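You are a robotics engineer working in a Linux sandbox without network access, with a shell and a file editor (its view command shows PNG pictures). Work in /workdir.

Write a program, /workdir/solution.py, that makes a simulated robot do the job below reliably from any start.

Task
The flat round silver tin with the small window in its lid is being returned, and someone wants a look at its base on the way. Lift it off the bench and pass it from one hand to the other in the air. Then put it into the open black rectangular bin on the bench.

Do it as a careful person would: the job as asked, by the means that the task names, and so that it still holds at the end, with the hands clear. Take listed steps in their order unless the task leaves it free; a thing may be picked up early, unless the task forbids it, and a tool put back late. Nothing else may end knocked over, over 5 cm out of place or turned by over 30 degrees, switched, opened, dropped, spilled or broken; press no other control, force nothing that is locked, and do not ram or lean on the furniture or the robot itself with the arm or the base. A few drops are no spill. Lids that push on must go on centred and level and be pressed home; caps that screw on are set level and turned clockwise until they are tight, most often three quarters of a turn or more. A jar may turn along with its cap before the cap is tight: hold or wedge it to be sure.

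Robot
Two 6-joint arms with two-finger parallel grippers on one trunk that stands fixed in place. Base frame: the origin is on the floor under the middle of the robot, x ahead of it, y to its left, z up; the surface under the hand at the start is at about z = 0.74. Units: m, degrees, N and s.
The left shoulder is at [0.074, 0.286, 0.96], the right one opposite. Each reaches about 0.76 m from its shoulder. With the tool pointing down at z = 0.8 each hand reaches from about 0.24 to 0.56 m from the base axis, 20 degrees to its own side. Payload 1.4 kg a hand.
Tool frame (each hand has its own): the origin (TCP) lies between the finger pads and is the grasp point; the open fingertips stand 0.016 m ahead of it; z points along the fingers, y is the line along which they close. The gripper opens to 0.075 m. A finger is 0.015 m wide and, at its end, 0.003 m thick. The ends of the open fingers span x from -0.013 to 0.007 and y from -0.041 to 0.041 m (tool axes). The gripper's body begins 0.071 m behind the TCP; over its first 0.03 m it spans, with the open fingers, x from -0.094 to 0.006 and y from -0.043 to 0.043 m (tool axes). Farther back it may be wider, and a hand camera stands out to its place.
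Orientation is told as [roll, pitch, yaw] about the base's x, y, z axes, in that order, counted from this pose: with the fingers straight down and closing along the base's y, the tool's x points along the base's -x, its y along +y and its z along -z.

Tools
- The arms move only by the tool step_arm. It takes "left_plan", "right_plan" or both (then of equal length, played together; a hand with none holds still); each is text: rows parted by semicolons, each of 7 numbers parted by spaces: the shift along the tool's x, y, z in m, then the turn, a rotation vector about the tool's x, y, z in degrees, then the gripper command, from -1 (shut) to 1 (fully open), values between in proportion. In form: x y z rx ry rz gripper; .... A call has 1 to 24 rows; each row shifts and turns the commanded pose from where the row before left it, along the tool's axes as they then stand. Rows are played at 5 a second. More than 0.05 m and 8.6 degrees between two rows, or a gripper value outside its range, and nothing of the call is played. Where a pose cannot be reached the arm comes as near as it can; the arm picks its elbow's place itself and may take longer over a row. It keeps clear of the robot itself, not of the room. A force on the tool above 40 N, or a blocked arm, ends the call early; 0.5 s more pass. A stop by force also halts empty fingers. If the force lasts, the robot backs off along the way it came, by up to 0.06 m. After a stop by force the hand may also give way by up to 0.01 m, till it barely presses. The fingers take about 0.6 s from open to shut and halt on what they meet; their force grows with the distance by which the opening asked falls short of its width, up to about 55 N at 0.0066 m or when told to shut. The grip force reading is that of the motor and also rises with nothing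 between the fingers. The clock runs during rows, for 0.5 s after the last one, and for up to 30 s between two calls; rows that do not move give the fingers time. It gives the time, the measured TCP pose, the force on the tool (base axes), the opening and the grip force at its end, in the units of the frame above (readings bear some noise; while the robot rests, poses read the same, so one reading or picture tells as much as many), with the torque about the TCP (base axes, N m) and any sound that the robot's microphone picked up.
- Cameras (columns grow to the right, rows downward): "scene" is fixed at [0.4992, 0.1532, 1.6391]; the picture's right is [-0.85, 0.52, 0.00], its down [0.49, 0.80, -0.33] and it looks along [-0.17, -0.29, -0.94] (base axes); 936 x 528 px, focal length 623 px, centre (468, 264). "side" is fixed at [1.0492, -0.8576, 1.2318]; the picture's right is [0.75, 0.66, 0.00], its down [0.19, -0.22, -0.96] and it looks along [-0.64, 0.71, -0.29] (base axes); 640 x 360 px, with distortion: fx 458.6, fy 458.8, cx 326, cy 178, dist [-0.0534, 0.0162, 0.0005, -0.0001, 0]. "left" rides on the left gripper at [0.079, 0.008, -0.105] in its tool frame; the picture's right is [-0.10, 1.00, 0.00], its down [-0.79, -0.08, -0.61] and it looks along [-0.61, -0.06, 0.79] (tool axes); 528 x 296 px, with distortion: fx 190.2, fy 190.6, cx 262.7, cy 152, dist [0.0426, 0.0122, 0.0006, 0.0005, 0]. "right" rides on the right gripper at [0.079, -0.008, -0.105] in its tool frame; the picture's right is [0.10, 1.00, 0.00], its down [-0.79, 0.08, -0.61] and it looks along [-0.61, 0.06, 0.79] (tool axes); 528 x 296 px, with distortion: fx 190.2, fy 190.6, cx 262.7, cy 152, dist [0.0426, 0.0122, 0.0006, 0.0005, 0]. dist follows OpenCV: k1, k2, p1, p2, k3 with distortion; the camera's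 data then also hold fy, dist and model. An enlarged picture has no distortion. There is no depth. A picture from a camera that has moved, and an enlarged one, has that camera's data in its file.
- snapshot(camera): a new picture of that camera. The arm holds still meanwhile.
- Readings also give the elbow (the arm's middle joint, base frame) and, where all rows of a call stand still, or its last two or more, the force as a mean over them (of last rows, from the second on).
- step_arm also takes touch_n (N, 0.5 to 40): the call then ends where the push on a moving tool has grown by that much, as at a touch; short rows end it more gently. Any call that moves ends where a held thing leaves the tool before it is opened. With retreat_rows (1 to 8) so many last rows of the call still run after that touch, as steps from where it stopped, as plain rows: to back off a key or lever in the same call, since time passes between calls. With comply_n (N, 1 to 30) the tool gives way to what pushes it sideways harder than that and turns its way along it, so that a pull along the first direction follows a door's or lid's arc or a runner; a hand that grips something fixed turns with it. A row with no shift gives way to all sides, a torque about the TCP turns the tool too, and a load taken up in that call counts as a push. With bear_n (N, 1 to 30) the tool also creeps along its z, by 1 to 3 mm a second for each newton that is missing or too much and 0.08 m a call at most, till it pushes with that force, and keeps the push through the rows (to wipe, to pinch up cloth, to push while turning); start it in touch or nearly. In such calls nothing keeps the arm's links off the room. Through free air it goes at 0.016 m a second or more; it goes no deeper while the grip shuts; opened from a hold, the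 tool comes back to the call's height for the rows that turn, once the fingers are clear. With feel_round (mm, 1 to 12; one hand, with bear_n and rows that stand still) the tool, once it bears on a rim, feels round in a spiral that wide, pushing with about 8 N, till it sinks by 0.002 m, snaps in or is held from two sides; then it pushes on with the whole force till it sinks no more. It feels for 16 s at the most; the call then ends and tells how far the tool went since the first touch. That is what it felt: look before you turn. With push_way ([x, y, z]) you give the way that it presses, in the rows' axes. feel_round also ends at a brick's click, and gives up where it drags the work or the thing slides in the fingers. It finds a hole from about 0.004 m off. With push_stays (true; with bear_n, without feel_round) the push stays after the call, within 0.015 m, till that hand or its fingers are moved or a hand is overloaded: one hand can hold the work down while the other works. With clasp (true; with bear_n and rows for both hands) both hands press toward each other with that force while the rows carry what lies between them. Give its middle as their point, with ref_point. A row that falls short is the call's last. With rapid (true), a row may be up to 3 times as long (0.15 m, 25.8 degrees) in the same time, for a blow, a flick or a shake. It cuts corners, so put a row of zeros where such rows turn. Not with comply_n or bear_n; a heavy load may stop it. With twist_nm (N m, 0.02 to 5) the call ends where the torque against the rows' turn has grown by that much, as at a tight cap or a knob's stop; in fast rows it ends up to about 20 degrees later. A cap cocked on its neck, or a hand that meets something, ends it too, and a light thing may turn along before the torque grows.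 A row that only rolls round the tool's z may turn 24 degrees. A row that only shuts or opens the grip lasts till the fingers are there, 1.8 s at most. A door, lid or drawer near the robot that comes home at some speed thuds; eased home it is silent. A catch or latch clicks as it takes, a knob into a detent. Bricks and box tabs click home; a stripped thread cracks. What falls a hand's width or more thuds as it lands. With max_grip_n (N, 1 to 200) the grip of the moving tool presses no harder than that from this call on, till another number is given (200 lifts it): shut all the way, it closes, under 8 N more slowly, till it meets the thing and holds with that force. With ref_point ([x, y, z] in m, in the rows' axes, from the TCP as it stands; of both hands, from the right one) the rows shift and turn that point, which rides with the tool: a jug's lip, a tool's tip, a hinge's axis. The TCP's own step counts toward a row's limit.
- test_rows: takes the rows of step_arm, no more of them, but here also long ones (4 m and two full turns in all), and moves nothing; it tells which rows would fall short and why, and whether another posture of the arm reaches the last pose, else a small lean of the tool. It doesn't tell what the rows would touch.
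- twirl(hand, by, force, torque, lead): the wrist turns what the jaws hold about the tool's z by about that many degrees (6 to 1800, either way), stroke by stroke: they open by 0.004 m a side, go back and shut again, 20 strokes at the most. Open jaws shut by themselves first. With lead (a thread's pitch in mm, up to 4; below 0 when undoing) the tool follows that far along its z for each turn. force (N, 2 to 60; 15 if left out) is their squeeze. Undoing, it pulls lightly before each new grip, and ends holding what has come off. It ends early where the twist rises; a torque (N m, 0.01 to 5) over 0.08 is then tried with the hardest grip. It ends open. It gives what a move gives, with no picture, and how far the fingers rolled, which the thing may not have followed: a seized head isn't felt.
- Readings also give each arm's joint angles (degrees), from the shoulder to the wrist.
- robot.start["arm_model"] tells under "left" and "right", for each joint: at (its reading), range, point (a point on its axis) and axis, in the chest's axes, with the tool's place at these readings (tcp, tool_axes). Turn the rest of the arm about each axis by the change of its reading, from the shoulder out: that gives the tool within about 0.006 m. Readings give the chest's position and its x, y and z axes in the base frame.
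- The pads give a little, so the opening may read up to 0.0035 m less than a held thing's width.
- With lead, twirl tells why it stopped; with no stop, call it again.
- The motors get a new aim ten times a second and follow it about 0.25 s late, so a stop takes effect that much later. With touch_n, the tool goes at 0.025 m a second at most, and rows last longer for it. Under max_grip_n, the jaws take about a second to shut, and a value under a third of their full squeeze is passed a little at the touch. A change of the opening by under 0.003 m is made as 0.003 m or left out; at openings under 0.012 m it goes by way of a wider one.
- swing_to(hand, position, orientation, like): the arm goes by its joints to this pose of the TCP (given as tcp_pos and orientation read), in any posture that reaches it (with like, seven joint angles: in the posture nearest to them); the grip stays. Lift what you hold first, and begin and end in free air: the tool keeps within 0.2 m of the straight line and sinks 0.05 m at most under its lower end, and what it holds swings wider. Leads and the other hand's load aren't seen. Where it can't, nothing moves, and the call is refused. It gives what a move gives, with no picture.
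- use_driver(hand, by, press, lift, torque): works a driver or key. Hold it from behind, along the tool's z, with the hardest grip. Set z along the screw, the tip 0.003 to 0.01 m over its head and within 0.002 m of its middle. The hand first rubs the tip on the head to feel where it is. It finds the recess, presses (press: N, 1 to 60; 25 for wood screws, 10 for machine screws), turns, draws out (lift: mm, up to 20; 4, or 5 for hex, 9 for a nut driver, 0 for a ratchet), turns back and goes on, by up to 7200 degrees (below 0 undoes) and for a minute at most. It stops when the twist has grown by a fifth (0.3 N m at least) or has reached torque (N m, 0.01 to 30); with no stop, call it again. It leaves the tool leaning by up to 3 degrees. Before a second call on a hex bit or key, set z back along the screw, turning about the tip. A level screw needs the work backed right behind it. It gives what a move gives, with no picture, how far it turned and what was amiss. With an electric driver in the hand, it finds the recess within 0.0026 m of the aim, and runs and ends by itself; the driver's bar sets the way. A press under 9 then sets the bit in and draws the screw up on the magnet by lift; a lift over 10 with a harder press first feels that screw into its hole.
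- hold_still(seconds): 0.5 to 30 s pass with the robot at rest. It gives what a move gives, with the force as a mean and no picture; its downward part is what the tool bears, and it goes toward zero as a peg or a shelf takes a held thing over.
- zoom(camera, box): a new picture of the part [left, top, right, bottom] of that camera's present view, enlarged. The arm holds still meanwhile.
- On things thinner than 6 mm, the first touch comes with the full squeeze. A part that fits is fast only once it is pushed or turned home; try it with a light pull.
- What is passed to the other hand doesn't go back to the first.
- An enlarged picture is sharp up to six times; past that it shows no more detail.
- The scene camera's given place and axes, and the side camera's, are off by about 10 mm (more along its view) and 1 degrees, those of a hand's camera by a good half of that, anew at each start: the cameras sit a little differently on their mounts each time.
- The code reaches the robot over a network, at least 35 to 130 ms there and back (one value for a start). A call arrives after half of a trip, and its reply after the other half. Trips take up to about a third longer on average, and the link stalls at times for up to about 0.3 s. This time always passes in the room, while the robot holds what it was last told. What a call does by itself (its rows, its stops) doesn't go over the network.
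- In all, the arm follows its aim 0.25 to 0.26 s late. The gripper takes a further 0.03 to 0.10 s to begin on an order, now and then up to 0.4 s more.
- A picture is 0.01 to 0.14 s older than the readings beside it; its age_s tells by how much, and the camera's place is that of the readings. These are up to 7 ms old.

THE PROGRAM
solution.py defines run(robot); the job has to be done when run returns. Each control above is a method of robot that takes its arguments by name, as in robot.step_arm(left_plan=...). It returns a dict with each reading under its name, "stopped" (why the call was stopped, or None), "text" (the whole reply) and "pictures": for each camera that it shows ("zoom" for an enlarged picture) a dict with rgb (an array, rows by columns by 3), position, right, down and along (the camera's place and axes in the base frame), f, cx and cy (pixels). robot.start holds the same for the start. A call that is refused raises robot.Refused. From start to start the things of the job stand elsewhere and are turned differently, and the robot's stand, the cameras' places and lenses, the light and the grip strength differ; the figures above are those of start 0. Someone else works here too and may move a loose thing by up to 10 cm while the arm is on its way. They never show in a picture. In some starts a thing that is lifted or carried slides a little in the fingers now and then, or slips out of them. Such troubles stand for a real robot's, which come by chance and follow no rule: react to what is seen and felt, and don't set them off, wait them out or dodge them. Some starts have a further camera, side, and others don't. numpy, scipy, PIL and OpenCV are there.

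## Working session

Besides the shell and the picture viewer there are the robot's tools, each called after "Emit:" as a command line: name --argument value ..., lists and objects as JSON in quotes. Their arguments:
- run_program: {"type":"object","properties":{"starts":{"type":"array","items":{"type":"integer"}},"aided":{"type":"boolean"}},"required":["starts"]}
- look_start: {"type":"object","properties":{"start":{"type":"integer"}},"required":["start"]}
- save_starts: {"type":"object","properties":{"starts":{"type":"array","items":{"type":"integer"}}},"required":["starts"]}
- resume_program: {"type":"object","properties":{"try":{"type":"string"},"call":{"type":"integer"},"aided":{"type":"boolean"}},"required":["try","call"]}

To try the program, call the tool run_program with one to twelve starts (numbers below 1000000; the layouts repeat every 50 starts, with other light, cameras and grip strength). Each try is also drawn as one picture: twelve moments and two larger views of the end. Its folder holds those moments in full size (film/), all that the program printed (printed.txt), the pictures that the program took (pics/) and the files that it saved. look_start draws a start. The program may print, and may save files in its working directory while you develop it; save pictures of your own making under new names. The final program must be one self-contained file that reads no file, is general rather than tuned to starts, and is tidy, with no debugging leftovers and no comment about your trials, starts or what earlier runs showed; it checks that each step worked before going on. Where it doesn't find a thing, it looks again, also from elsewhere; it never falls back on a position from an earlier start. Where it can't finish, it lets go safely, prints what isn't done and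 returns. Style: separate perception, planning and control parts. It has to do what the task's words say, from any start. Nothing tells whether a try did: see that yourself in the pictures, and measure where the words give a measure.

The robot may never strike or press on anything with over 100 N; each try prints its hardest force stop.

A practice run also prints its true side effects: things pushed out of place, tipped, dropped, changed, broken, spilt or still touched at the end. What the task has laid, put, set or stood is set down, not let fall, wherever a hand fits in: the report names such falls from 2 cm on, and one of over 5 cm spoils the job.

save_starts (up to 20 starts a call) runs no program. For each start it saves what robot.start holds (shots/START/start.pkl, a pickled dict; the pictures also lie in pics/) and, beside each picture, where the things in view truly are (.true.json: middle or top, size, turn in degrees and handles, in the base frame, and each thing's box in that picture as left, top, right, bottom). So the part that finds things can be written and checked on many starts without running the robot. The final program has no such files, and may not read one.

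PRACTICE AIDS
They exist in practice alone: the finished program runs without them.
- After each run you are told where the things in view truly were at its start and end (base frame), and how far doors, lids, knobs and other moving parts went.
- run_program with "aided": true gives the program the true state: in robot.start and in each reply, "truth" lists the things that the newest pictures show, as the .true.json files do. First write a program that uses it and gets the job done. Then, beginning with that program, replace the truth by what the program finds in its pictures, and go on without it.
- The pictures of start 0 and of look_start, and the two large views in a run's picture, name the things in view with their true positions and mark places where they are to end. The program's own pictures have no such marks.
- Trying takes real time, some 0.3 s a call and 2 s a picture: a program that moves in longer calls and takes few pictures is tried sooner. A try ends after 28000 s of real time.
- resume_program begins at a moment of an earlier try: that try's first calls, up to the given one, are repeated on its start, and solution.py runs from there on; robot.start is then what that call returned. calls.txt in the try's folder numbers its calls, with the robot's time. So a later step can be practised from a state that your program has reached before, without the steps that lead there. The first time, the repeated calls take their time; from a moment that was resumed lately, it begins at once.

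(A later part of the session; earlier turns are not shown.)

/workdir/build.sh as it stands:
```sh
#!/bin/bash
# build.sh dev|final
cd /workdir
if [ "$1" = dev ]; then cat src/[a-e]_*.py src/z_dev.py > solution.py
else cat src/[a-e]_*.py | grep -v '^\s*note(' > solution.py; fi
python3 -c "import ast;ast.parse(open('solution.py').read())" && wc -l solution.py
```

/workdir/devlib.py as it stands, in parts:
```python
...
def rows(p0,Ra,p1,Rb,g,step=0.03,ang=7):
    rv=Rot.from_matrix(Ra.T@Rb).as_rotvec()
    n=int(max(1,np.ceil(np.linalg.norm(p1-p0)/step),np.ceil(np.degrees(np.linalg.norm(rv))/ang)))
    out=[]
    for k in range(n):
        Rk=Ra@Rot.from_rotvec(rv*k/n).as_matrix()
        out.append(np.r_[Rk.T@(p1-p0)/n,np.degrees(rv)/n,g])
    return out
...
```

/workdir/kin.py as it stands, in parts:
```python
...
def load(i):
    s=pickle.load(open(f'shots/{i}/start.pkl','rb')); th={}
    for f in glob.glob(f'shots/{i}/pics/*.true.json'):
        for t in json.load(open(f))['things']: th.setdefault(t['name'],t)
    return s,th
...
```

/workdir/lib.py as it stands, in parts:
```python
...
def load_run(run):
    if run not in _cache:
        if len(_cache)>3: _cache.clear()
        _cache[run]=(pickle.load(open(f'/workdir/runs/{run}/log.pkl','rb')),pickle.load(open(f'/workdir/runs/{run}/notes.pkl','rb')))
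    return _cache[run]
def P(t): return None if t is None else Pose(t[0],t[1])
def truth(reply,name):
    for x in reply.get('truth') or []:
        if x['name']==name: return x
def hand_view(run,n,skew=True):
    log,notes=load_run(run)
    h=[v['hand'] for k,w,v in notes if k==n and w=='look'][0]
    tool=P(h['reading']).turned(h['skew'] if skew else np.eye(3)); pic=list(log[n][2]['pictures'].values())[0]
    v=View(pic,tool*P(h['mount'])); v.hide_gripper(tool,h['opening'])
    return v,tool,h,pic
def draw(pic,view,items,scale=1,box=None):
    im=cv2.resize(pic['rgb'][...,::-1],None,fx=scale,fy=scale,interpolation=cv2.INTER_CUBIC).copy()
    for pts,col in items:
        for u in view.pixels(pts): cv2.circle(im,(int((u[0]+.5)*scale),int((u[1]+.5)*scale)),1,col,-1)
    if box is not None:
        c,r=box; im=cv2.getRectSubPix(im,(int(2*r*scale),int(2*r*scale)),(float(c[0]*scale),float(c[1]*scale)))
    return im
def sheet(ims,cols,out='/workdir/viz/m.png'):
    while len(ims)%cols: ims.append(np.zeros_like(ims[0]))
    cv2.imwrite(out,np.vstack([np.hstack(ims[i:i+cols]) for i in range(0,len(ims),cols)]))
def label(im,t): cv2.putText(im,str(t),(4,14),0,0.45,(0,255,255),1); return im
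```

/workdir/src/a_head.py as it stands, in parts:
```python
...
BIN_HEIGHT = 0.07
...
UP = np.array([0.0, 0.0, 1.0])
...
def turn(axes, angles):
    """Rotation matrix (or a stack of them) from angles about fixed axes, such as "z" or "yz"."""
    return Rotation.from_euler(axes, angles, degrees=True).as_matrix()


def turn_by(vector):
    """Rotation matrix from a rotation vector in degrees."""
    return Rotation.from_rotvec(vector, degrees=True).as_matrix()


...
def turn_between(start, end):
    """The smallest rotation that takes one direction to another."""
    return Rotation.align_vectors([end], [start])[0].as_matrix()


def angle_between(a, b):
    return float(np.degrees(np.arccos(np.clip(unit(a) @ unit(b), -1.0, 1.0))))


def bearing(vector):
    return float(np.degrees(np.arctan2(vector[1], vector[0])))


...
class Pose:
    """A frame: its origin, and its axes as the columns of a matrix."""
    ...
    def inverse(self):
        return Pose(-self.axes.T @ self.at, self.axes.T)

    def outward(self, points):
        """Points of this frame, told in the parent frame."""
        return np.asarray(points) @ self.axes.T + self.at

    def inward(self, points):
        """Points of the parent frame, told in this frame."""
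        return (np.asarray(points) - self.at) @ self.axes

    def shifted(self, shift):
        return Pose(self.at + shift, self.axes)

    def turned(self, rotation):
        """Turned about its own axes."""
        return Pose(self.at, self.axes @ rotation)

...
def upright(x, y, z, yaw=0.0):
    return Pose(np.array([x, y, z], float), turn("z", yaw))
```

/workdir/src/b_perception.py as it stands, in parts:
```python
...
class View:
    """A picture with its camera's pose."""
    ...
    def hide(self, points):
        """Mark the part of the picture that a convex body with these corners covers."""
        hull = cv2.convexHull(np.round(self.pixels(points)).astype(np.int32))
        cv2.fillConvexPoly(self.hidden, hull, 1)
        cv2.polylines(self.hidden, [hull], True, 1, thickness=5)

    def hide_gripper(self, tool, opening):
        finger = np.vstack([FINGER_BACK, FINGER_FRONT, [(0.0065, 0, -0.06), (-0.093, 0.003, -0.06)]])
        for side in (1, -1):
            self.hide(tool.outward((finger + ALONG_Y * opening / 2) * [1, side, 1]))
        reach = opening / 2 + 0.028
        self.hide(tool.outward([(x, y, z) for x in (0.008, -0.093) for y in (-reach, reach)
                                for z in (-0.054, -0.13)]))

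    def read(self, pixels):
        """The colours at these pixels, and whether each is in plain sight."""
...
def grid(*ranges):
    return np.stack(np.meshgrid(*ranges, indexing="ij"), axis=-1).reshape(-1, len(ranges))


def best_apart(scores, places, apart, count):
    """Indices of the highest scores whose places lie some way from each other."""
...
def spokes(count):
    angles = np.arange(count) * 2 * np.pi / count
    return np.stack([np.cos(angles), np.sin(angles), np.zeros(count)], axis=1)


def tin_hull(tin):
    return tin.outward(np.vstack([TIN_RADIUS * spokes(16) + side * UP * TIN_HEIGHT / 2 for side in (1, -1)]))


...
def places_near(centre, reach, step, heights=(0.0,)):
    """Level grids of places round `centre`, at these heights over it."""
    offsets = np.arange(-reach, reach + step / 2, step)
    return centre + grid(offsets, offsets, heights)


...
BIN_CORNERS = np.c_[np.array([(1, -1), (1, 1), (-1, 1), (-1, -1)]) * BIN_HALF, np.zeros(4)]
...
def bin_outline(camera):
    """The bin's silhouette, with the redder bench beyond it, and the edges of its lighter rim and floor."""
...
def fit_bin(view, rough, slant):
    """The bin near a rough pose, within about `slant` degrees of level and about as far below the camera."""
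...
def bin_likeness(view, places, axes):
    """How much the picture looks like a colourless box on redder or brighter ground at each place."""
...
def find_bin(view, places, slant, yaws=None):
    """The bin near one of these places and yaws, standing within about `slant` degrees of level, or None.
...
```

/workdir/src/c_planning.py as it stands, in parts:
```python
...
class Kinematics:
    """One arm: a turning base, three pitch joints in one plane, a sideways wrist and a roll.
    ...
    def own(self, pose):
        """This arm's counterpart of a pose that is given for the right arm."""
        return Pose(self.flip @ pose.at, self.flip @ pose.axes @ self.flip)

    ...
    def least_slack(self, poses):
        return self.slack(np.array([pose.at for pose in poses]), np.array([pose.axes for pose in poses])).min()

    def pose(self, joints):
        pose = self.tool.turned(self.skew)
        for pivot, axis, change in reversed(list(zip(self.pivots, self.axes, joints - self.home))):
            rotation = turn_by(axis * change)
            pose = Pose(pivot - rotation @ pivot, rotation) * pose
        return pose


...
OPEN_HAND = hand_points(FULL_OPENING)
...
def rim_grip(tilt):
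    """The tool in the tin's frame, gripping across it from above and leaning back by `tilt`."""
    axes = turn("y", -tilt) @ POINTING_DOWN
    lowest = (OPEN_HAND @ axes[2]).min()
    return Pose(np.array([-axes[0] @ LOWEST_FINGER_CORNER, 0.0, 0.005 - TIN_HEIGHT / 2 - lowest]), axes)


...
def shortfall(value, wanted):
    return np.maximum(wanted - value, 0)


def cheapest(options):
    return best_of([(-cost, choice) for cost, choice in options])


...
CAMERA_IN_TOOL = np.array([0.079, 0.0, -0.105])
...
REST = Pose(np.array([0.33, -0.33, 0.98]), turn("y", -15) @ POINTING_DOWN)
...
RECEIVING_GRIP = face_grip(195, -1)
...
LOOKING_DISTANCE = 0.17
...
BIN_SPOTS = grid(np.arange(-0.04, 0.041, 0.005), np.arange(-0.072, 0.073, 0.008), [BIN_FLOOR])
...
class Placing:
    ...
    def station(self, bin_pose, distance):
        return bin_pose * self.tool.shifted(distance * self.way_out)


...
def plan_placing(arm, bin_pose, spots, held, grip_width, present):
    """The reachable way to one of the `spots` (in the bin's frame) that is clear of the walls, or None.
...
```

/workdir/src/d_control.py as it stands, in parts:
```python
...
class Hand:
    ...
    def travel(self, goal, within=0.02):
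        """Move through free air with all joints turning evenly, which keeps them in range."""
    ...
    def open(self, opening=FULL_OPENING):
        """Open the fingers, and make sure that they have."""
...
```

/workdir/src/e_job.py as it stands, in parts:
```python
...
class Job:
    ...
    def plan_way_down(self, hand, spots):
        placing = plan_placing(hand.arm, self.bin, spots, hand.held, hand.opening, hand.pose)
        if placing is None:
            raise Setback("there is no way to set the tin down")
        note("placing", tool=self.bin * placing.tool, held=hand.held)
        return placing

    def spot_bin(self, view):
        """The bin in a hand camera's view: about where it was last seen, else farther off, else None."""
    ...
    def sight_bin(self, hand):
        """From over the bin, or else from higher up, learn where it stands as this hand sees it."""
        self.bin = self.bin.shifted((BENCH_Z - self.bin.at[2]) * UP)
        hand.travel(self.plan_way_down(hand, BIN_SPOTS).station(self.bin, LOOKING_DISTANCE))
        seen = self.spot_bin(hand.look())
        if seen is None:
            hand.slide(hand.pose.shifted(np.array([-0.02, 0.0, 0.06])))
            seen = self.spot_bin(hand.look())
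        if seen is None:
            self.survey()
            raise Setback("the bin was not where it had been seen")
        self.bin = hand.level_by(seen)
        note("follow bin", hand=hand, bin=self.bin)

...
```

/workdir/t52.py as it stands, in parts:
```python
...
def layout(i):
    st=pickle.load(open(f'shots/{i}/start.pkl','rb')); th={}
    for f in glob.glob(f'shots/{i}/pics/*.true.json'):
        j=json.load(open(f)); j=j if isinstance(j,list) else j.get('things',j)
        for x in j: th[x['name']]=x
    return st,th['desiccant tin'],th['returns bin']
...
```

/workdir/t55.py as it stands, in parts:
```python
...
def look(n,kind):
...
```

```bash
cd /workdir && cat > mkbin.py <<'EOF'
import lib
from lib import *
import os
cases=[]
for run in sorted(os.listdir('runs')):
    if run[:3]<'010' or not os.path.exists(f'runs/{run}/notes.pkl'): continue
    log,notes=load_run(run)
    ks=sorted({k for k,w,v in notes if w=='bin?' and log[k][1].get('camera') in('left','right')})
    for k in ks:
        try: v,tool,h,pic=hand_view(run,k,skew=False)
        except Exception as e: continue
        if h['held'] is None: continue
        hf=[x for kk,w,x in notes if kk==k and w=='held']
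        if not hf: continue
        held=P(hf[0]['held'] or hf[0]['was'])
        tb,tt=truth(log[k][2],'returns bin'),truth(log[k][2],'desiccant tin')
        if not(tb and tt): continue
        v.hide(tin_hull(tool*held)); tin=tool*held
        rel=upright(*tb['centre'][:2],.74,tb['yaw']).inward(tt['centre'])
        fits=[]
        b=upright(*(tin.at-turn('z',tb['yaw'])@rel),tb['yaw'])
        for tx,ty in [(0,0),(6,0),(-6,0),(0,6),(0,-6),(6,6),(-6,6),(6,-6),(-6,-6)]:
            R=turn_by([tx,ty,0]); g=Pose(tin.at+R@(b.at-tin.at),R@b.axes)
            f=fit_bin(v,g,5.0); f=fit_bin(v,f.pose,3.0)
            e=np.linalg.norm(f.pose.inward(tin.at)-rel); lk=bin_likeness(v,f.pose.at[None],f.pose.axes)[0]
            fits.append((f.fitting+.3*lk-(e>.02),f,e,lk))
        _,f,e,lk=max(fits,key=lambda x:x[0])
        lean=90-angle_between(tool.axes[:,0]*[1,1,1],UP)
        cases.append(dict(run=run,k=k,pic={a:b for a,b in pic.items()},tool=(tool.at,tool.axes),mount=h['mount'],opening=h['opening'],held=(held.at,held.axes),rel=rel,tb=tb,tt=tt,ref=(f.pose.at,f.pose.axes),side=h['side']))
        print(run,k,h['side'],'h %.0f'%(rel[2]*1e3),'lean %.0f'%lean,'tilt %.1f'%angle_between(f.pose.axes[:,2],UP),'err',(f.pose.inward(tin.at)-rel)*1e3,'sight %.2f fit %.2f like %.2f'%(f.in_sight,f.fitting,lk),flush=True)
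pickle.dump(cases,open('bincases.pkl','wb'))
EOF
time python3 mkbin.py > mkbin.txt; wc -l mkbin.txt; grep "^02[78]\|^032" mkbin.txt
```

```text
267 mkbin.txt
027_start348 43 left h 206 lean -19 tilt 3.0 err [ 1.2 -2.6  0.5] sight 0.65 fit 0.81 like 0.87
027_start348 46 left h 154 lean -19 tilt 3.5 err [ 1.7 -1.1 -0.4] sight 0.69 fit 0.78 like 0.68
027_start348 50 left h 122 lean -19 tilt 3.7 err [ 1.6 -0.8 -0.4] sight 0.64 fit 0.75 like 0.64
027_start400 43 left h 179 lean -16 tilt 2.0 err [1.6 1.3 0.2] sight 0.82 fit 0.66 like 0.85
027_start400 48 left h 152 lean -22 tilt 2.2 err [-0.9 -0.7  2.3] sight 0.68 fit 0.66 like 0.70
027_start400 50 left h 121 lean -22 tilt 2.0 err [ 0.7 -0.6  0.1] sight 0.68 fit 0.72 like 0.65
027_start406 44 left h 199 lean -0 tilt 1.4 err [-0.2 -4.3  1.2] sight 0.72 fit 0.91 like 0.74
027_start406 50 left h 152 lean -1 tilt 1.4 err [-0.1 -2.2  1.6] sight 0.67 fit 0.92 like 0.82
027_start406 52 left h 122 lean -1 tilt 1.2 err [ 0.2 -0.6 -0.2] sight 0.60 fit 0.77 like 0.74
027_start407 44 left h 174 lean -19 tilt 4.7 err [-0.7  1.2  0.1] sight 0.68 fit 0.85 like 0.68
027_start407 48 left h 151 lean -19 tilt 4.6 err [-0.2  0.5  0.4] sight 0.70 fit 0.80 like 0.74
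027_start407 50 left h 124 lean -19 tilt 4.7 err [-1.   0.8  0.4] sight 0.63 fit 0.83 like 0.54
027_start410 44 left h 205 lean -0 tilt 1.0 err [-0.5  3.8  0.3] sight 0.73 fit 0.86 like 0.80
027_start410 46 left h 151 lean -0 tilt 1.4 err [-0.1  2.2  1.4] sight 0.67 fit 0.77 like 0.78
027_start410 48 left h 128 lean -1 tilt 1.3 err [-1.1  0.6  0.4] sight 0.61 fit 0.67 like 0.74
027_start420 46 left h 202 lean -0 tilt 2.3 err [-0.8 -0.2  0.1] sight 0.85 fit 0.75 like 0.95
027_start420 48 left h 153 lean -2 tilt 2.1 err [-0.  0.  2.] sight 0.70 fit 0.77 like 0.80
027_start420 50 left h 129 lean -2 tilt 2.2 err [0.7 0.4 1.8] sight 0.67 fit 0.72 like 0.73
027_start422 76 left h 173 lean -8 tilt 3.0 err [-1.1  6.  -0.6] sight 0.76 fit 0.70 like 0.86
027_start422 80 left h 154 lean -19 tilt 3.5 err [-1.6  6.7 -0.1] sight 0.64 fit 0.73 like 0.67
027_start422 82 left h 123 lean -19 tilt 3.1 err [-0.3  3.3 -0.1] sight 0.60 fit 0.70 like 0.61
027_start426 87 left h 190 lean -19 tilt 2.3 err [-0.8  1.6  3.5] sight 0.64 fit 0.78 like 0.81
027_start426 90 left h 145 lean -23 tilt 1.9 err [-0.1  0.7  1.6] sight 0.67 fit 0.79 like 0.65
027_start426 92 left h 121 lean -20 tilt 1.9 err [0.4 0.5 2. ] sight 0.65 fit 0.75 like 0.57
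027_start436 55 left h 183 lean -16 tilt 4.0 err [ 2.2 -0.9 -0.4] sight 0.80 fit 0.75 like 0.88
027_start436 57 left h 152 lean -20 tilt 3.6 err [ 1.6  1.1 -1. ] sight 0.76 fit 0.65 like 0.69
027_start436 62 left h 117 lean -19 tilt 3.9 err [ 0.3 -0.2 -0.1] sight 0.78 fit 0.70 like 0.83
027_start442 56 left h 201 lean -10 tilt 2.5 err [-2.2  0.4  0.4] sight 0.75 fit 0.81 like 0.93
027_start442 60 left h 155 lean -17 tilt 2.0 err [2.  5.  2.1] sight 0.54 fit 0.84 like 0.58
027_start442 62 left h 119 lean -17 tilt 1.5 err [0.8 1.9 1.9] sight 0.53 fit 0.80 like 0.45
027_start443 68 left h 190 lean -19 tilt 4.5 err [3.3 1.8 0.9] sight 0.66 fit 0.81 like 0.96
027_start443 70 left h 156 lean -15 tilt 3.7 err [ 0.  -0.1  0.7] sight 0.71 fit 0.79 like 0.84
027_start443 72 left h 125 lean -15 tilt 3.8 err [0.3 1.1 0.8] sight 0.66 fit 0.84 like 0.70
027_start445 56 left h 197 lean -19 tilt 1.6 err [ 1.   0.8 -0.7] sight 0.68 fit 0.75 like 0.72
027_start445 61 left h 151 lean -18 tilt 1.7 err [ 1.2 -0.8 -1.9] sight 0.69 fit 0.73 like 0.83
027_start445 64 left h 120 lean -18 tilt 1.7 err [ 1.3 -0.3 -0.5] sight 0.68 fit 0.67 like 0.86
028_start25 46 right h 184 lean -9 tilt 2.9 err [-2.4  2.1 -0.8] sight 0.53 fit 0.68 like 0.60
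028_start25 50 right h 139 lean -15 tilt 3.8 err [-1.3 -2.6  0.8] sight 0.82 fit 0.62 like 0.92
028_start25 52 right h 110 lean -15 tilt 3.8 err [-1.  -1.4  0.1] sight 0.67 fit 0.68 like 0.67
028_start509 44 right h 184 lean -19 tilt 3.8 err [ 0.2 11.7 -3.7] sight 0.80 fit 0.69 like 0.51
028_start509 48 right h 155 lean -20 tilt 4.0 err [-0.4  0.1  1.5] sight 0.65 fit 0.72 like 0.63
028_start509 50 right h 125 lean -20 tilt 3.9 err [ 1.2  0.9 -1.1] sight 0.66 fit 0.73 like 0.65
028_start513 50 right h 176 lean -18 tilt 5.5 err [ 0.3 -7.3  0.7] sight 0.69 fit 0.74 like 0.53
028_start513 55 right h 146 lean -19 tilt 6.9 err [-0.3  0.8 -0.5] sight 0.63 fit 0.70 like 0.57
028_start513 58 right h 114 lean -17 tilt 5.9 err [ 1.6 -1.5  2.6] sight 0.63 fit 0.69 like 0.65
028_start517 42 right h 215 lean -19 tilt 5.4 err [ 5.9 -6.2  1.9] sight 0.64 fit 0.84 like 0.69
028_start517 48 right h 143 lean -19 tilt 3.6 err [1.2 0.7 2.1] sight 0.59 fit 0.82 like 0.49
028_start517 51 right h 122 lean -17 tilt 3.8 err [1.4 0.3 1. ] sight 0.58 fit 0.79 like 0.49
028_start545 64 right h 176 lean -0 tilt 1.1 err [-0.1 -0.6 -2.3] sight 0.59 fit 0.70 like 0.59
028_start545 69 right h 143 lean -15 tilt 1.5 err [0.3 0.1 1.1] sight 0.57 fit 0.90 like 0.54
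028_start545 72 right h 117 lean -15 tilt 1.7 err [-0.  -0.4  0.1] sight 0.53 fit 0.79 like 0.43
028_start547 43 right h 180 lean -19 tilt 5.2 err [ 8.7 -1.  -1.2] sight 0.45 fit 0.72 like 0.55
028_start547 48 right h 137 lean -17 tilt 6.8 err [ 0.7  1.2 -0.1] sight 0.64 fit 0.63 like 0.62
028_start547 51 right h 111 lean -15 tilt 6.7 err [-1.1  0.1  1.4] sight 0.61 fit 0.69 like 0.48
032_start601 46 left h 222 lean -19 tilt 11.0 err [ 2.5 -1.6  0.1] sight 0.81 fit 0.81 like 0.88
032_start601 50 left h 149 lean -25 tilt 12.6 err [2.  7.7 3.6] sight 0.64 fit 0.75 like 0.48
032_start601 54 left h 122 lean -26 tilt 12.4 err [1.7 0.1 1. ] sight 0.48 fit 0.82 like 0.41
real	4m0.713s
user	3m55.936s
sys	0m4.355s
```

```bash
cd /workdir && python3 - <<'EOF'
import re,numpy as np,collections
R=collections.OrderedDict(); rows=[]
for l in open('mkbin.txt'):
    m=re.match(r'(\S+) (\d+) (\w+) h (\d+) lean (\S+) tilt (\S+) err \[(.*)\] sight (\S+) fit (\S+) like (\S+)',l)
    e=np.array(m[7].split(),float); rows.append((m[1],float(m[4]),float(m[5]),float(m[6]),np.linalg.norm(e),float(m[8]),float(m[9]),float(m[10])))
    R.setdefault(m[1],[]).append(float(m[6]))
print(np.sort([round(np.median(v),1) for v in R.values()]))
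A=np.array([r[1:] for r in rows])
for i,n in enumerate(['h','lean','tilt','err','sight','fit','like']): print(n,np.percentile(A[:,i],[0,2,10,50,90,98,100]).round(2))
print('sum',np.percentile(A[:,5]+A[:,6],[0,1,2,5,10,50]).round(2))
for r in rows:
    if r[4]>9 or r[6]+r[7]<1.15: print(r)
EOF
```

```text
[ 0.6  0.6  0.8  0.8  1.3  1.3  1.4  1.4  1.5  1.5  1.6  1.7  1.7  1.7
  1.8  1.9  1.9  2.   2.   2.   2.   2.1  2.2  2.2  2.3  2.3  2.4  2.5
  2.6  2.6  2.7  2.8  2.9  3.   3.1  3.1  3.1  3.2  3.4  3.4  3.5  3.5
  3.6  3.8  3.8  3.8  3.8  3.9  3.9  3.9  4.   4.   4.   4.   4.1  4.5
  4.6  4.6  4.7  5.1  5.3  5.5  5.6  5.6  5.9  6.2  6.2  6.7  7.2 12.4]
h [ 69.    97.96 113.   145.   195.   206.   222.  ]
lean [-38.   -35.68 -19.    -1.     3.     5.     6.  ]
tilt [ 0.1   0.63  1.3   3.5   6.3   7.88 12.6 ]
err [ 0.3   0.68  1.24  3.26 10.94 16.54 18.64]
sight [0.34 0.42 0.51 0.64 0.77 0.87 0.93]
fit [0.59 0.61 0.66 0.75 0.84 0.91 0.96]
like [0.26 0.33 0.47 0.67 0.88 0.96 0.97]
sum [0.94 1.   1.04 1.14 1.2  1.42]
('010_start14', 116.0, 4.0, 5.7, np.float64(12.003749414245535), 0.42, 0.84, 0.32)
('010_start15', 200.0, 1.0, 2.8, np.float64(14.550944986494864), 0.77, 0.76, 0.49)
('010_start15', 135.0, 1.0, 3.4, np.float64(17.679649317789085), 0.59, 0.74, 0.62)
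('010_start15', 92.0, 1.0, 1.6, np.float64(12.855349081219071), 0.61, 0.65, 0.48)
('010_start15', 84.0, -0.0, 3.6, np.float64(12.835108102388542), 0.6, 0.72, 0.41)
('010_start15', 69.0, -2.0, 1.4, np.float64(14.217594733287342), 0.46, 0.65, 0.42)
('010_start15', 205.0, -1.0, 0.9, np.float64(11.294689017409908), 0.73, 0.83, 0.81)
('010_start15', 147.0, -1.0, 2.4, np.float64(14.836778626103444), 0.58, 0.7, 0.67)
('010_start15', 111.0, -0.0, 0.7, np.float64(13.513696755514385), 0.54, 0.59, 0.73)
('010_start15', 122.0, 1.0, 2.5, np.float64(14.261486598528219), 0.54, 0.6, 0.73)
('010_start15', 97.0, 0.0, 4.7, np.float64(14.578751661236293), 0.6, 0.69, 0.67)
('010_start15', 161.0, -2.0, 0.8, np.float64(13.0831953283592), 0.48, 0.77, 0.47)
('010_start15', 151.0, 1.0, 2.8, np.float64(17.678800864312038), 0.53, 0.73, 0.68)
('010_start15', 123.0, 1.0, 2.1, np.float64(12.887590930814028), 0.52, 0.66, 0.59)
('010_start15', 172.0, 2.0, 2.1, np.float64(16.894081803992783), 0.58, 0.82, 0.67)
('010_start15', 135.0, -0.0, 3.0, np.float64(18.266088798645427), 0.56, 0.68, 0.68)
('010_start15', 114.0, -3.0, 3.8, np.float64(17.358859409534947), 0.54, 0.75, 0.46)
('010_start18', 130.0, -7.0, 7.1, np.float64(3.127299154222378), 0.57, 0.73, 0.33)
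('010_start18', 118.0, -10.0, 8.1, np.float64(5.177837386399847), 0.57, 0.74, 0.32)
('010_start18', 125.0, -8.0, 3.2, np.float64(12.097933707869291), 0.51, 0.72, 0.48)
('010_start8', 203.0, 0.0, 5.1, np.float64(9.96794863550169), 0.7, 0.84, 0.83)
('011_start27', 213.0, 0.0, 3.2, np.float64(9.796938297243685), 0.54, 0.8, 0.6)
('011_start27', 126.0, 3.0, 4.3, np.float64(14.533065746772083), 0.4, 0.77, 0.4)
('011_start27', 119.0, 5.0, 7.1, np.float64(6.729784543356496), 0.46, 0.72, 0.4)
('011_start27', 125.0, 6.0, 5.5, np.float64(18.643497525947218), 0.39, 0.59, 0.42)
('015_start25', 114.0, -2.0, 3.4, np.float64(10.629205050237765), 0.65, 0.67, 0.75)
('015_start47', 149.0, -1.0, 5.4, np.float64(10.046890066085126), 0.73, 0.69, 0.91)
('015_start47', 121.0, 1.0, 6.4, np.float64(3.9862262855989496), 0.55, 0.64, 0.39)
('015_start47', 93.0, -2.0, 4.7, np.float64(15.794619336976755), 0.34, 0.65, 0.33)
('015_start47', 182.0, 5.0, 4.3, np.float64(9.559288676465421), 0.54, 0.78, 0.55)
('015_start47', 101.0, 3.0, 7.2, np.float64(3.725587202039432), 0.51, 0.68, 0.33)
('015_start47', 179.0, 0.0, 4.8, np.float64(9.417536832951598), 0.51, 0.76, 0.54)
('015_start47', 109.0, 1.0, 6.6, np.float64(3.1080540535840107), 0.57, 0.62, 0.48)
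('015_start47', 186.0, 1.0, 5.5, np.float64(12.929810516786391), 0.47, 0.68, 0.52)
('015_start49', 195.0, -0.0, 2.8, np.float64(10.698130677833394), 0.6, 0.93, 0.73)
('015_start9', 192.0, -0.0, 6.6, np.float64(12.358802530989806), 0.54, 0.77, 0.59)
('015_start9', 114.0, 3.0, 7.4, np.float64(13.204166009256321), 0.49, 0.73, 0.65)
('015_start9', 141.0, 0.0, 4.8, np.float64(3.361547262794322), 0.56, 0.71, 0.4)
('015_start9', 113.0, -7.0, 8.3, np.float64(14.1573302567963), 0.54, 0.74, 0.41)
('016_start47', 122.0, 6.0, 5.5, np.float64(8.274055837375041), 0.53, 0.7, 0.26)
('016_start47', 103.0, 2.0, 6.3, np.float64(2.973213749463701), 0.42, 0.61, 0.33)
('016_start9', 120.0, -0.0, 5.5, np.float64(12.533953885346794), 0.51, 0.76, 0.64)
('028_start509', 184.0, -19.0, 3.8, np.float64(12.272734006732158), 0.8, 0.69, 0.51)
```

```bash
cd /workdir && cat > hb.py <<'EOF'
import os
os.environ['OMP_NUM_THREADS']='1'; os.environ['OPENBLAS_NUM_THREADS']='1'
import lib
from lib import *
import multiprocessing as mp
cv2.setNumThreads(1)
CASES=pickle.load(open('bincases.pkl','rb'))
def setup(c,tilt,seed,off=0.015,dyaw=3.0,slide=0.004):
    rng=np.random.default_rng(seed)
    B=upright(*c['tb']['centre'][:2],.74,c['tb']['yaw']); tool=P(c['tool'])
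    true=B*P(c['ref']).inverse()*tool
    a=rng.uniform(0,2*np.pi); R=turn_by([tilt*np.cos(a),tilt*np.sin(a),rng.normal()*tilt/2.5])
    w=true.outward([-.03,0,-.13]); reading=Pose(w+R@(true.at-w)+rng.normal(size=3)*slide,R@true.axes)
    v=View(c['pic'],reading*P(c['mount'])); v.hide_gripper(reading,c['opening']); tin=reading*P(c['held']); v.hide(tin_hull(tin))
    want=reading*true.inverse()*B
    guess=upright(*(B.at+rng.normal(size=3)*[off,off,0]),c['tb']['yaw']+rng.normal()*dyaw/2)
    return v,guess,want,tin,reading
def judge(seen,want,tin):
    if seen is None: return -1,0
    if seen.axes[:,0]@want.axes[:,0]<0: seen=seen.turned(turn('z',180))
    return np.linalg.norm(seen.inward(tin.at)-want.inward(tin.at))*1e3,angle_between(seen.axes[:,2],want.axes[:,2])
def _one(job):
    i,tilt,seed,kw=job
    v,guess,want,tin,reading=setup(CASES[i],tilt,seed,**kw); t0=time.time()
    return (i,tilt,*judge(FINDER(v,guess,reading),want,tin),time.time()-t0)
def test(name,finder,idx,tilts,reps=1,**kw):
    global FINDER; FINDER=finder
    jobs=[(i,t,1000*r+i+7*int(t),kw) for t in tilts for i in idx for r in range(reps)]
    with mp.Pool(2) as p: A=np.array(p.map(_one,jobs,chunksize=2))
    for t in tilts:
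        a=A[A[:,1]==t]; ok=a[:,2]>=0
        print('%s tilt %2d: n %d none %d  >10mm %d  >20mm %d  med %.1f p90 %.1f  tilt p90 %.1f  %.1fs'%(name,t,len(a),(~ok).sum(),(a[:,2]>10).sum(),(a[:,2]>20).sum(),np.median(a[ok,2]),np.percentile(a[ok,2],90),np.percentile(a[ok,3],90),a[:,4].mean()),
              [('%s:%d'%(CASES[int(r[0])]['run'][1:3]+CASES[int(r[0])]['run'][9:],CASES[int(r[0])]['k']),int(r[2])) for r in a if r[2]>15 or r[2]<0][:8],flush=True)
    return A
HIGH=[i for i,c in enumerate(CASES) if c['rel'][2]>.168 and c['run']>='012']
LOW=[i for i,c in enumerate(CASES) if .105<c['rel'][2]<=.168 and c['run']>='017']
def old(v,guess,reading):
    yaw=bearing(guess.axes[:,0])
    for reach,yaws in ((0.05,np.arange(-8,9,4)),(0.13,np.arange(-45,46,7.5))):
        seen=find_bin(v,places_near(guess.at,reach,0.01),5.0,yaw+yaws)
        if seen: return seen
EOF
cat > t56.py <<'EOF'
from hb import *
print(len(HIGH),len(LOW))
test('old',old,HIGH,[4,8,12])
test('old low',old,LOW,[2,6],off=0.006)
EOF
time python3 t56.py
```

```text
58 67
old tilt  4: n 58 none 0  >10mm 4  >20mm 1  med 0.5 p90 5.2  tilt p90 1.4  0.7s [('1547:118', 17), ('159:89', 15), ('27426:87', 15), ('28545:64', 26)]
old tilt  8: n 58 none 0  >10mm 6  >20mm 3  med 0.8 p90 11.0  tilt p90 2.1  0.7s [('1547:92', 16), ('1547:118', 15), ('159:45', 29), ('159:89', 20), ('28547:43', 22)]
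old tilt 12: n 58 none 6  >10mm 16  >20mm 9  med 2.5 p90 30.9  tilt p90 5.7  0.8s [('1234:68', 70), ('1525:46', 61), ('1547:59', 43), ('1547:92', 24), ('1547:118', 21), ('1549:55', 31), ('159:89', 24), ('169:44', 36)]
old low tilt  2: n 67 none 0  >10mm 1  >20mm 1  med 0.2 p90 1.9  tilt p90 0.9  0.6s [('23348:46', 27)]
old low tilt  6: n 67 none 0  >10mm 1  >20mm 0  med 0.3 p90 2.5  tilt p90 1.2  0.5s []
real	1m43.693s
user	3m15.210s
sys	0m8.358s
```

```bash
cd /workdir && cat > t57.py <<'EOF'
from hb import *
import copy
def make(radius=8,n=6,K=12,slant=5.0,refit=0,wt=0.0,wa=0.3,wh=0.2,wl=1.0,reach=0.05,ws=0.0,pivot='cam'):
    def finder(view,guess,reading):
        places=places_near(guess.at,reach,0.01); yaws=bearing(guess.axes[:,0])+np.arange(-8,9,4)
        cam=view.pose.at; piv=cam if pivot=='cam' else reading.outward([-.03,0,-.13])
        cands=[]
        tips=[np.eye(3)]+[turn_by(radius*s) for s in spokes(n)] if n else [np.eye(3)]
        for R in tips:
            pl=piv+(places-piv)@R.T
            sc=np.array([bin_likeness(view,pl,R@turn('z',y)) for y in yaws])
            for i in best_apart(sc.max(0),pl,0.018,K if not n else max(2,K//len(tips)+1)):
                cands.append((sc[:,i].max(),Pose(pl[i],R@turn('z',yaws[sc[:,i].argmax()]))))
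        def score(fit):
            lk=bin_likeness(view,fit.pose.at[None],fit.pose.axes)[0]
            Rl=turn_between(fit.pose.axes[:,2],UP); at=piv+Rl@(fit.pose.at-piv); d=at-guess.at
            tilt=angle_between(fit.pose.axes[:,2],UP)
            ok=fit.fitting>0.55 and fit.in_sight>0.35 and lk>0.35
            return wl*lk+fit.fitting+ws*fit.in_sight-wa*(np.linalg.norm(d[:2])/.07)**2-wh*(d[2]/.03)**2-wt*(tilt/10)**2,ok,fit
        def fitb(rough,sl):
            R=turn_between(rough.axes[:,2],UP); v=copy.copy(view); T=Pose(cam-R@cam,R); v.pose=T*view.pose
            f=fit_bin(v,T*rough,sl); f.pose=T.inverse()*f.pose; return f
        res=[score(fitb(p,slant)) for _,p in cands]
        res.sort(key=lambda r:-r[0])
        res+=[score(fitb(r[2].pose,slant)) for r in res[:refit]]
        res=[r for r in res if r[1]]
        return max(res,key=lambda r:r[0])[2].pose if res else None
    return finder
if __name__=='__main__':
    test('level+refit',make(n=0,K=10,refit=3),HIGH,[4,12])
    test('tips',make(),HIGH,[4,12])
    test('tips+refit',make(refit=3),HIGH,[4,12])
    test('tips+refit wrist',make(refit=3,pivot='wrist'),HIGH,[4,12])
EOF
time python3 t57.py
```

```text
level+refit tilt  4: n 58 none 0  >10mm 3  >20mm 1  med 0.5 p90 3.9  tilt p90 1.1  0.8s [('1547:118', 17), ('159:89', 15), ('28545:64', 26)]
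level+refit tilt 12: n 58 none 9  >10mm 11  >20mm 10  med 0.9 p90 32.8  tilt p90 6.5  0.7s [('1234:68', -1), ('1525:46', 61), ('1547:59', 35), ('1547:92', 24), ('1547:105', 16), ('1547:118', 22), ('1549:55', 29), ('159:89', 24)]
tips tilt  4: n 58 none 0  >10mm 5  >20mm 1  med 0.5 p90 7.7  tilt p90 2.0  0.9s [('159:89', 15), ('169:44', 15), ('28545:64', 31)]
tips tilt 12: n 58 none 1  >10mm 9  >20mm 4  med 1.1 p90 14.7  tilt p90 2.7  0.8s [('1547:59', 36), ('159:89', 16), ('169:44', 50), ('27426:87', 18), ('27443:68', -1), ('2825:46', 22), ('28545:64', 23)]
tips+refit tilt  4: n 58 none 0  >10mm 3  >20mm 0  med 0.5 p90 6.7  tilt p90 1.5  0.9s [('159:89', 15), ('169:44', 15), ('28545:64', 19)]
tips+refit tilt 12: n 58 none 1  >10mm 10  >20mm 5  med 0.9 p90 17.5  tilt p90 3.1  1.0s [('1547:59', 36), ('1547:118', 16), ('159:89', 16), ('169:44', 50), ('27426:87', 18), ('27443:68', -1), ('2825:46', 22), ('28545:64', 32)]
tips+refit wrist tilt  4: n 58 none 0  >10mm 5  >20mm 2  med 0.8 p90 8.0  tilt p90 1.2  1.0s [('27445:56', 21), ('28545:64', 31), ('28547:43', 16)]
tips+refit wrist tilt 12: n 58 none 1  >10mm 5  >20mm 2  med 0.4 p90 9.0  tilt p90 2.0  1.0s [('1525:46', 53), ('169:44', 32), ('27443:68', -1), ('28545:64', 18)]
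real	3m28.651s
user	6m31.235s
sys	0m15.877s
```

```bash
cd /workdir && cat > t58.py <<'EOF'
from hb import *
names=['28545:64','159:89','169:44','1547:59','1547:118','27443:68','1525:46','28547:43','27426:87','27406:44','27410:44','27420:46']
ims=[]
for n in names:
    c=[c for c in CASES if '%s:%d'%(c['run'][1:3]+c['run'][9:],c['k'])==n][0]
    v=View(c['pic'],P(c['tool'])*P(c['mount'])); r=P(c['ref'])
    ims.append(label(draw(c['pic'],v,[(r.outward(bin_outline(r.inward(v.pose.at)).points),(0,255,0))]),n))
sheet(ims,3,'viz/m.png')
EOF
python3 t58.py
```

```text
(no output)
```

View /workdir/viz/m.png

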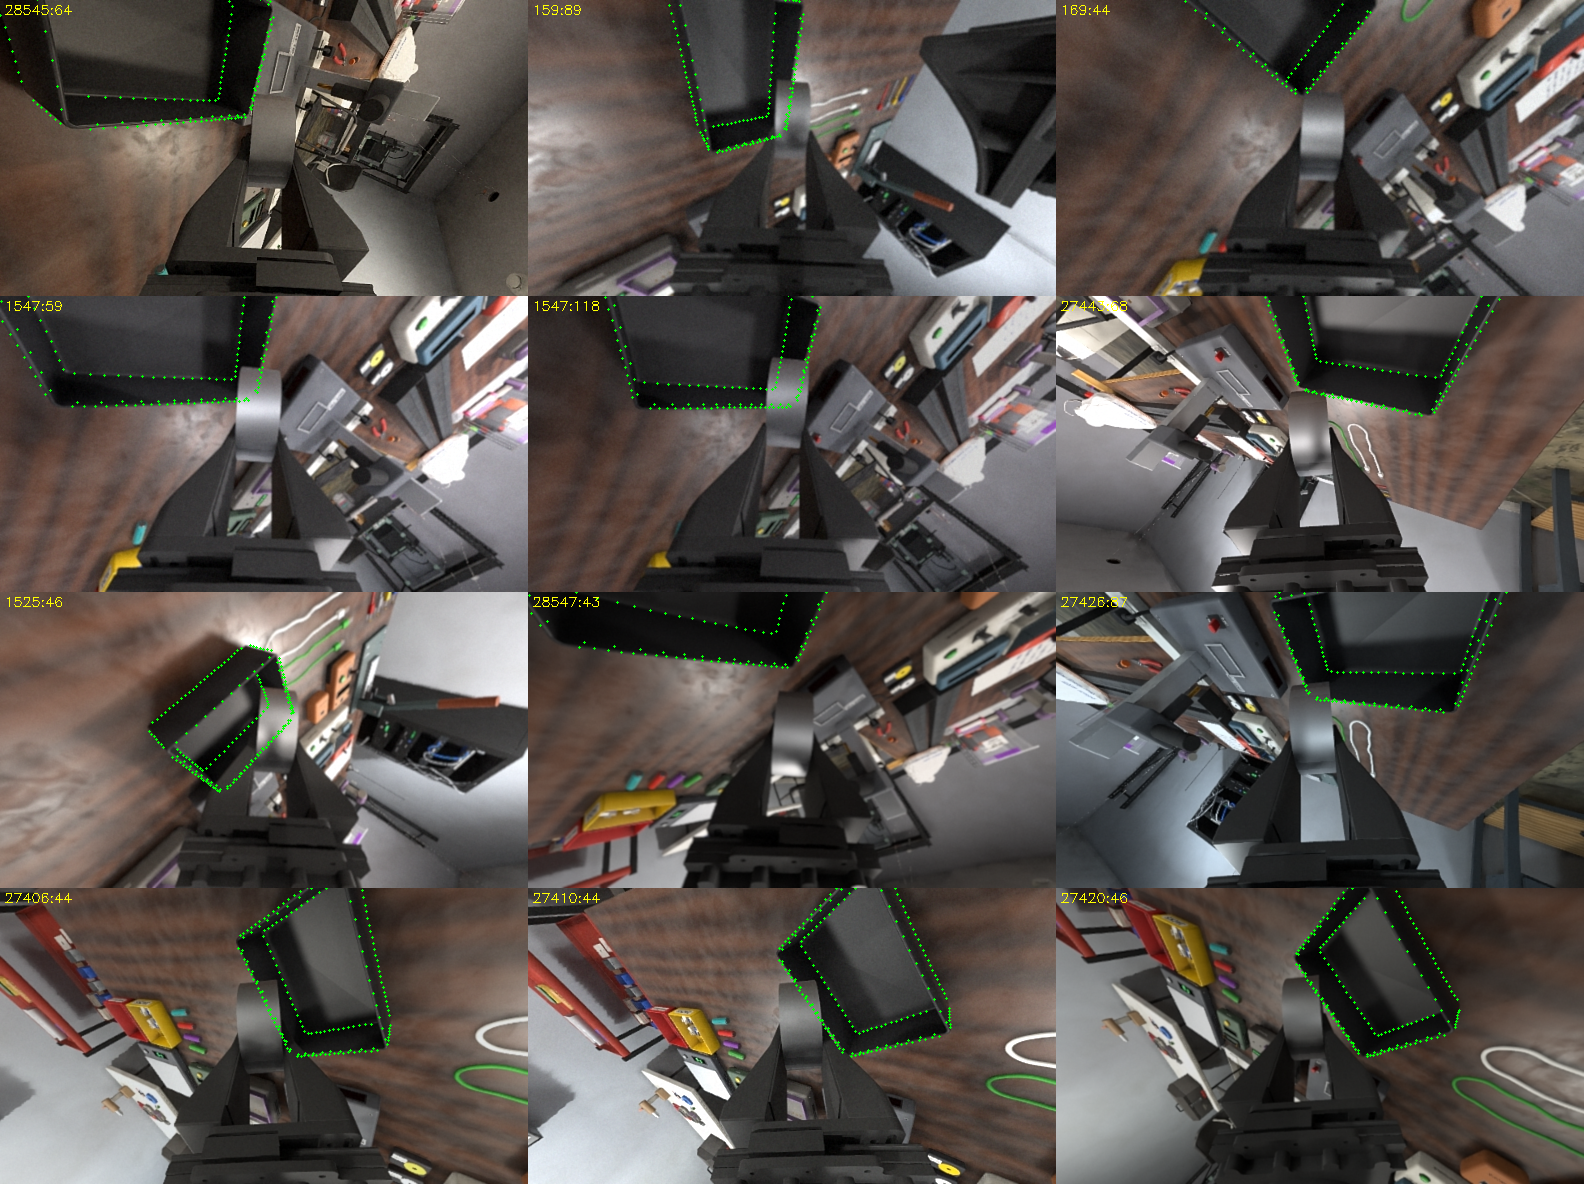

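```bash
cd /workdir && cat t53.py | head -50; python3 - <<'EOF'
import pickle
c=pickle.load(open('/workdir/placecases.pkl','rb')); print(len(c),type(c[0]),[type(x) for x in c[0]] if not isinstance(c[0],dict) else c[0].keys())
s=pickle.load(open('/workdir/shots/601/start.pkl','rb')); print(s['arm_model']['left']['range'])
EOF
```

```text
from t52 import *
def two(i):
    st,tin,b=layout(i); rng=np.random.default_rng(i); bp=upright(*b['centre'][:2],.74,b['yaw']); out=[]
    arm=Kinematics(st,'right')
    for k in range(6):
        a=rng.uniform(0,2*np.pi); r=0 if k==0 else rng.uniform(.03,.1)
        t=np.array(tin['centre'])+[r*np.cos(a),r*np.sin(a),0]
        gap=beyond_walls(bp.inward(t))-.002-TIN_RADIUS
        if gap<0.003: continue
        ps=[f(arm,t,bp,[]) for f in (O.plan_pick,plan_pick)]
        def rm(p):
            if p is None: return None
            st_=[p.grip(t),p.hover(t)]; pts=np.vstack([OPEN_HAND@s.axes.T+s.at for s in st_])
            return (round(p.heading),p.tilt,round(wall_room(bp.inward(pts),bp.inward(t)).min()*1e3))
        out.append((i,np.round(t[:2],2).tolist(),round(gap*1e3),rm(ps[0]),rm(ps[1])))
    return out
if __name__=='__main__':
    with Pool() as p: R=sum(p.map(two,range(50)),[])
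    print(len(R),'none old/new',sum(r[3] is None for r in R),sum(r[4] is None for r in R))
    for r in R:
        if r[3]!=r[4] or r[4] is None: print(*r)
19 <class 'dict'> dict_keys(['run', 'bin', 'hand', 'tool', 'held', 'start'])
[[-148.0, 173.0], [-88.0, 118.0], [0.0, 0.0], [2.0, 175.0], [-88.0, 88.0], [2.0, 178.0], [-118.0, 118.0]]
```

```bash
cd /workdir && cat t52.py | head -30; grep -n "def plan_placing" -B3 -A3 src/c_planning.py; tail -5 src/c_planning.py; cat > t59.py <<'EOF'
import os
os.environ['OMP_NUM_THREADS']='1'
from t52 import layout, Pool
from lib import *
def overview(arm,bin_pose,station,shifts,nods):
    rim=bin_pose.outward(BIN_CORNERS+UP*BIN_HEIGHT)
    far=rim[:,0].max()
    options=[]
    for nod in nods:
      for sh in shifts:
        pose=station.turned(turn('y',nod)).shifted(sh)
        rays=pose.inward(rim)-CAMERA_IN_TOOL
        inside=np.degrees(np.arctan2(-rays[:,0],rays[:,2])).min()
        sl=arm.least_slack([pose])
        pts=pose.outward(OPEN_HAND)
        options.append((0.5*shortfall(inside,10)+400*shortfall(sl,.015)+2000*shortfall(sl,0.002)+.03*abs(nod)+15*np.linalg.norm(sh),(nod,sh,inside,sl,pts[:,0].max()-far,far,pts[:,2].min())))
    return cheapest(options)
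def one(i):
    st,tin,b=layout(i); bp=upright(*b['centre'][:2],.74,b['yaw']); out=[]
    for side in('left','right'):
        arm=Kinematics(st,side)
        for kind in('face','rim'):
            held=arm.own(Pose(np.array([-.002,0,.017]),RECEIVING_GRIP.axes.T)) if kind=='face' else rim_grip(40).inverse()
            if kind=='face':
                giver=Kinematics(st,'right' if side=='left' else 'left'); held=Pose(np.array([-.002,0,.017]),giver.own(RECEIVING_GRIP).axes.T)
            p=plan_placing(arm,bp,BIN_SPOTS,held,.025 if kind=='face' else .066,arm.own(REST))
            if p is None: out.append((i,side,kind,None,None)); continue
            s=p.station(bp,LOOKING_DISTANCE)
            out.append((i,side,kind,overview(arm,bp,s,[np.zeros(3)],np.arange(0,61,5)),overview(arm,bp,s,grid([-.04,0],np.arange(-.08,.081,.04),[0,.03]),np.arange(0,61,5))))
    return out
if __name__=='__main__':
    with Pool(2) as p: R=sum(p.map(one,range(50)),[])
    pickle.dump(R,open('/tmp/ov.pkl','wb'))
    for side in('left','right'):
        for kind in('face','rim'):
            for col in(3,4):
                r=[x[col] for x in R if x[1]==side and x[2]==kind and x[col]]
                print(side,kind,'nod only' if col==3 else 'shift too',len(r),'nod',np.percentile([x[0] for x in r],[0,50,100]),'shift',np.percentile([np.linalg.norm(x[1])*1e3 for x in r],[0,50,100]),'inside',np.percentile([x[2] for x in r],[0,10,50]),'slack',min(x[3] for x in r).round(3),'past far',max([x[4] for x in r if x[5]>.6]+[-1]).__round__(3),'low',min(x[6] for x in r).round(3))
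EOF
time python3 t59.py
```

```text
from lib import *
import final_v1 as O, json, sys
from multiprocessing import Pool
def layout(i):
    st=pickle.load(open(f'shots/{i}/start.pkl','rb')); th={}
    for f in glob.glob(f'shots/{i}/pics/*.true.json'):
        j=json.load(open(f)); j=j if isinstance(j,list) else j.get('things',j)
        for x in j: th[x['name']]=x
    return st,th['desiccant tin'],th['returns bin']
def room_of(pl,held):
    body=np.vstack([hand_points(pl.opening),tin_hull(held)])
    return min(wall_room((pl.tool.at+d*pl.way_out)+body@pl.tool.axes.T,np.zeros(3)).min() for d in (0,.015,.03,.05,.07,.09))*1e3
def one(a):
    i,side=a
    st,tin,b=layout(i); arm=Kinematics(st,side); bp=upright(*b['centre'][:2],.74,b['yaw'])
    held=Pose(np.array([-.001,0,.02]),arm.own(RECEIVING_GRIP).axes.T if side=='right' and 0 else Kinematics(st,'right' if side=='left' else 'left').own(RECEIVING_GRIP).axes.T)
    pres=arm.own(REST); out=[]
    for f in (O.plan_placing,plan_placing):
        t0=time.process_time(); pl=f(arm,bp,BIN_SPOTS,held,.0246,pres); dt=time.process_time()-t0
        if pl is None: out.append(None); continue
        W=bp.axes@pl.tool.axes
        out.append((round(room_of(pl,held)),round(angle_between(W@held.axes[:,2],UP)),round(np.degrees(np.arcsin(-W[2,0]))),round(arm.least_slack([Pose(bp.outward(pl.tool.at+d*pl.way_out),W) for d in (0,.09,.17)])*1e3),round(dt,1)))
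    return i,side,np.round(bp.at[:2],2).tolist(),round(b['yaw'])%180,out
if __name__=='__main__':
    with Pool() as p: R=p.map(one,[(i,s) for s in ('left','right') for i in range(50)])
    for r in R[:50]: print(*r)
    for s in('left','right'):
        for k in (0,1):
            A=np.array([r[4][k] for r in R if r[1]==s and r[4][k]]); print(s,'old new'.split()[k],len(A),'room',np.percentile(A[:,0],[0,10,25,50,75]),'slant',A[:,1].mean(),'slack',np.percentile(A[:,3],[0,10,50]),'t',A[:,4].mean())
282-    return TIN_RADIUS * np.sin(np.radians(slant)) + TIN_HEIGHT / 2 * np.cos(np.radians(slant))
283-
284-
285:def plan_placing(arm, bin_pose, spots, held, grip_width, present):
286-    """The reachable way to one of the `spots` (in the bin's frame) that is clear of the walls, or None.
287-
288-    It leaves the tin as flat as it can, and of like ways it takes the one nearest to the `present`
                 + 300 * shortfall(slack, 0.018) + 150 * shortfall(room, 0.022) + 500 * shortfall(room, 0.012)
                 + 100 * shortfall(behind, 0.04) * (far_edge > 0.6))
        best = int(costs.argmin())
        options.append((costs[best], Placing(Pose(ats[best], axes), way_out, opening)))
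    return cheapest(options)
left face nod only 50 nod [ 0. 25. 50.] shift [0. 0. 0.] inside [-9.6  0.7 10.3] slack 0.012 past far -0.029 low 0.911
left face shift too 50 nod [ 5. 20. 50.] shift [ 0.  40.  89.4] inside [ 6.1  9.8 10.9] slack 0.016 past far -0.029 low 0.911
left rim nod only 50 nod [ 0. 15. 35.] shift [0. 0. 0.] inside [-11.3  -5.4   1.8] slack 0.013 past far -0.035 low 0.905
left rim shift too 50 nod [ 0. 15. 35.] shift [ 0.  56.6 89.4] inside [ 6.1  9.9 10.5] slack 0.013 past far -0.048 low 0.905
right face nod only 50 nod [ 0. 25. 55.] shift [0. 0. 0.] inside [-13.1  -3.9   9.8] slack 0.01 past far -0.016 low 0.894
right face shift too 50 nod [ 0. 15. 55.] shift [ 0.  40.  89.4] inside [ 9.2  9.8 10.7] slack 0.013 past far -0.016 low 0.894
right rim nod only 50 nod [ 0.  5. 30.] shift [0. 0. 0.] inside [-10.   -7.1  -1.3] slack 0.01 past far -0.049 low 0.89
right rim shift too 50 nod [ 0. 10. 30.] shift [ 0.  40.  89.4] inside [ 9.3 10.  10.9] slack 0.017 past far -0.057 low 0.89
real	8m4.131s
user	12m29.459s
sys	2m3.897s
```

```bash
cd /workdir && cat >> src/c_planning.py <<'EOF'


def plan_overview(arm, bin_pose, station):
    """A reachable pose near `station`, and no nearer to the other hand, where the camera sees all of the bin.

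    The upper edge of a hand camera's picture looks about along the fingers.
    """
    rim = bin_pose.outward(BIN_CORNERS + UP * BIN_HEIGHT)
    farthest_across = max(arm.own(station).at[1], 0.1)
    options = []
    for nod, *shift in grid(np.arange(0, 46, 7.5), [-0.04, 0.0], [-0.08, -0.04, 0.0, 0.04, 0.08], [0.0, 0.03]):
        pose = station.turned(turn("y", nod)).shifted(shift)
        if arm.own(pose).at[1] > farthest_across:
            continue
        rays = pose.inward(rim) - CAMERA_IN_TOOL
        margin = np.degrees(np.arctan2(-rays[:, 0], rays[:, 2])).min()
        cost = 0.5 * shortfall(margin, 10) + 1000 * shortfall(arm.least_slack([pose]), 0.012)
        options.append((cost + 0.03 * nod + 15 * np.linalg.norm(shift), pose))
    return cheapest(options)
EOF
python3 - <<'EOF'
p='/workdir/src/e_job.py'; s=open(p).read()
old='''        hand.travel(self.plan_way_down(hand, BIN_SPOTS).station(self.bin, LOOKING_DISTANCE))
        seen = self.spot_bin(hand.look())
'''
new='''        station = self.plan_way_down(hand, BIN_SPOTS).station(self.bin, LOOKING_DISTANCE)
        hand.travel(plan_overview(hand.arm, self.bin, station))
        seen = self.spot_bin(hand.look())
'''
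assert old in s; open(p,'w').write(s.replace(old,new))
EOF
./build.sh dev
```

```text
1494 solution.py
```

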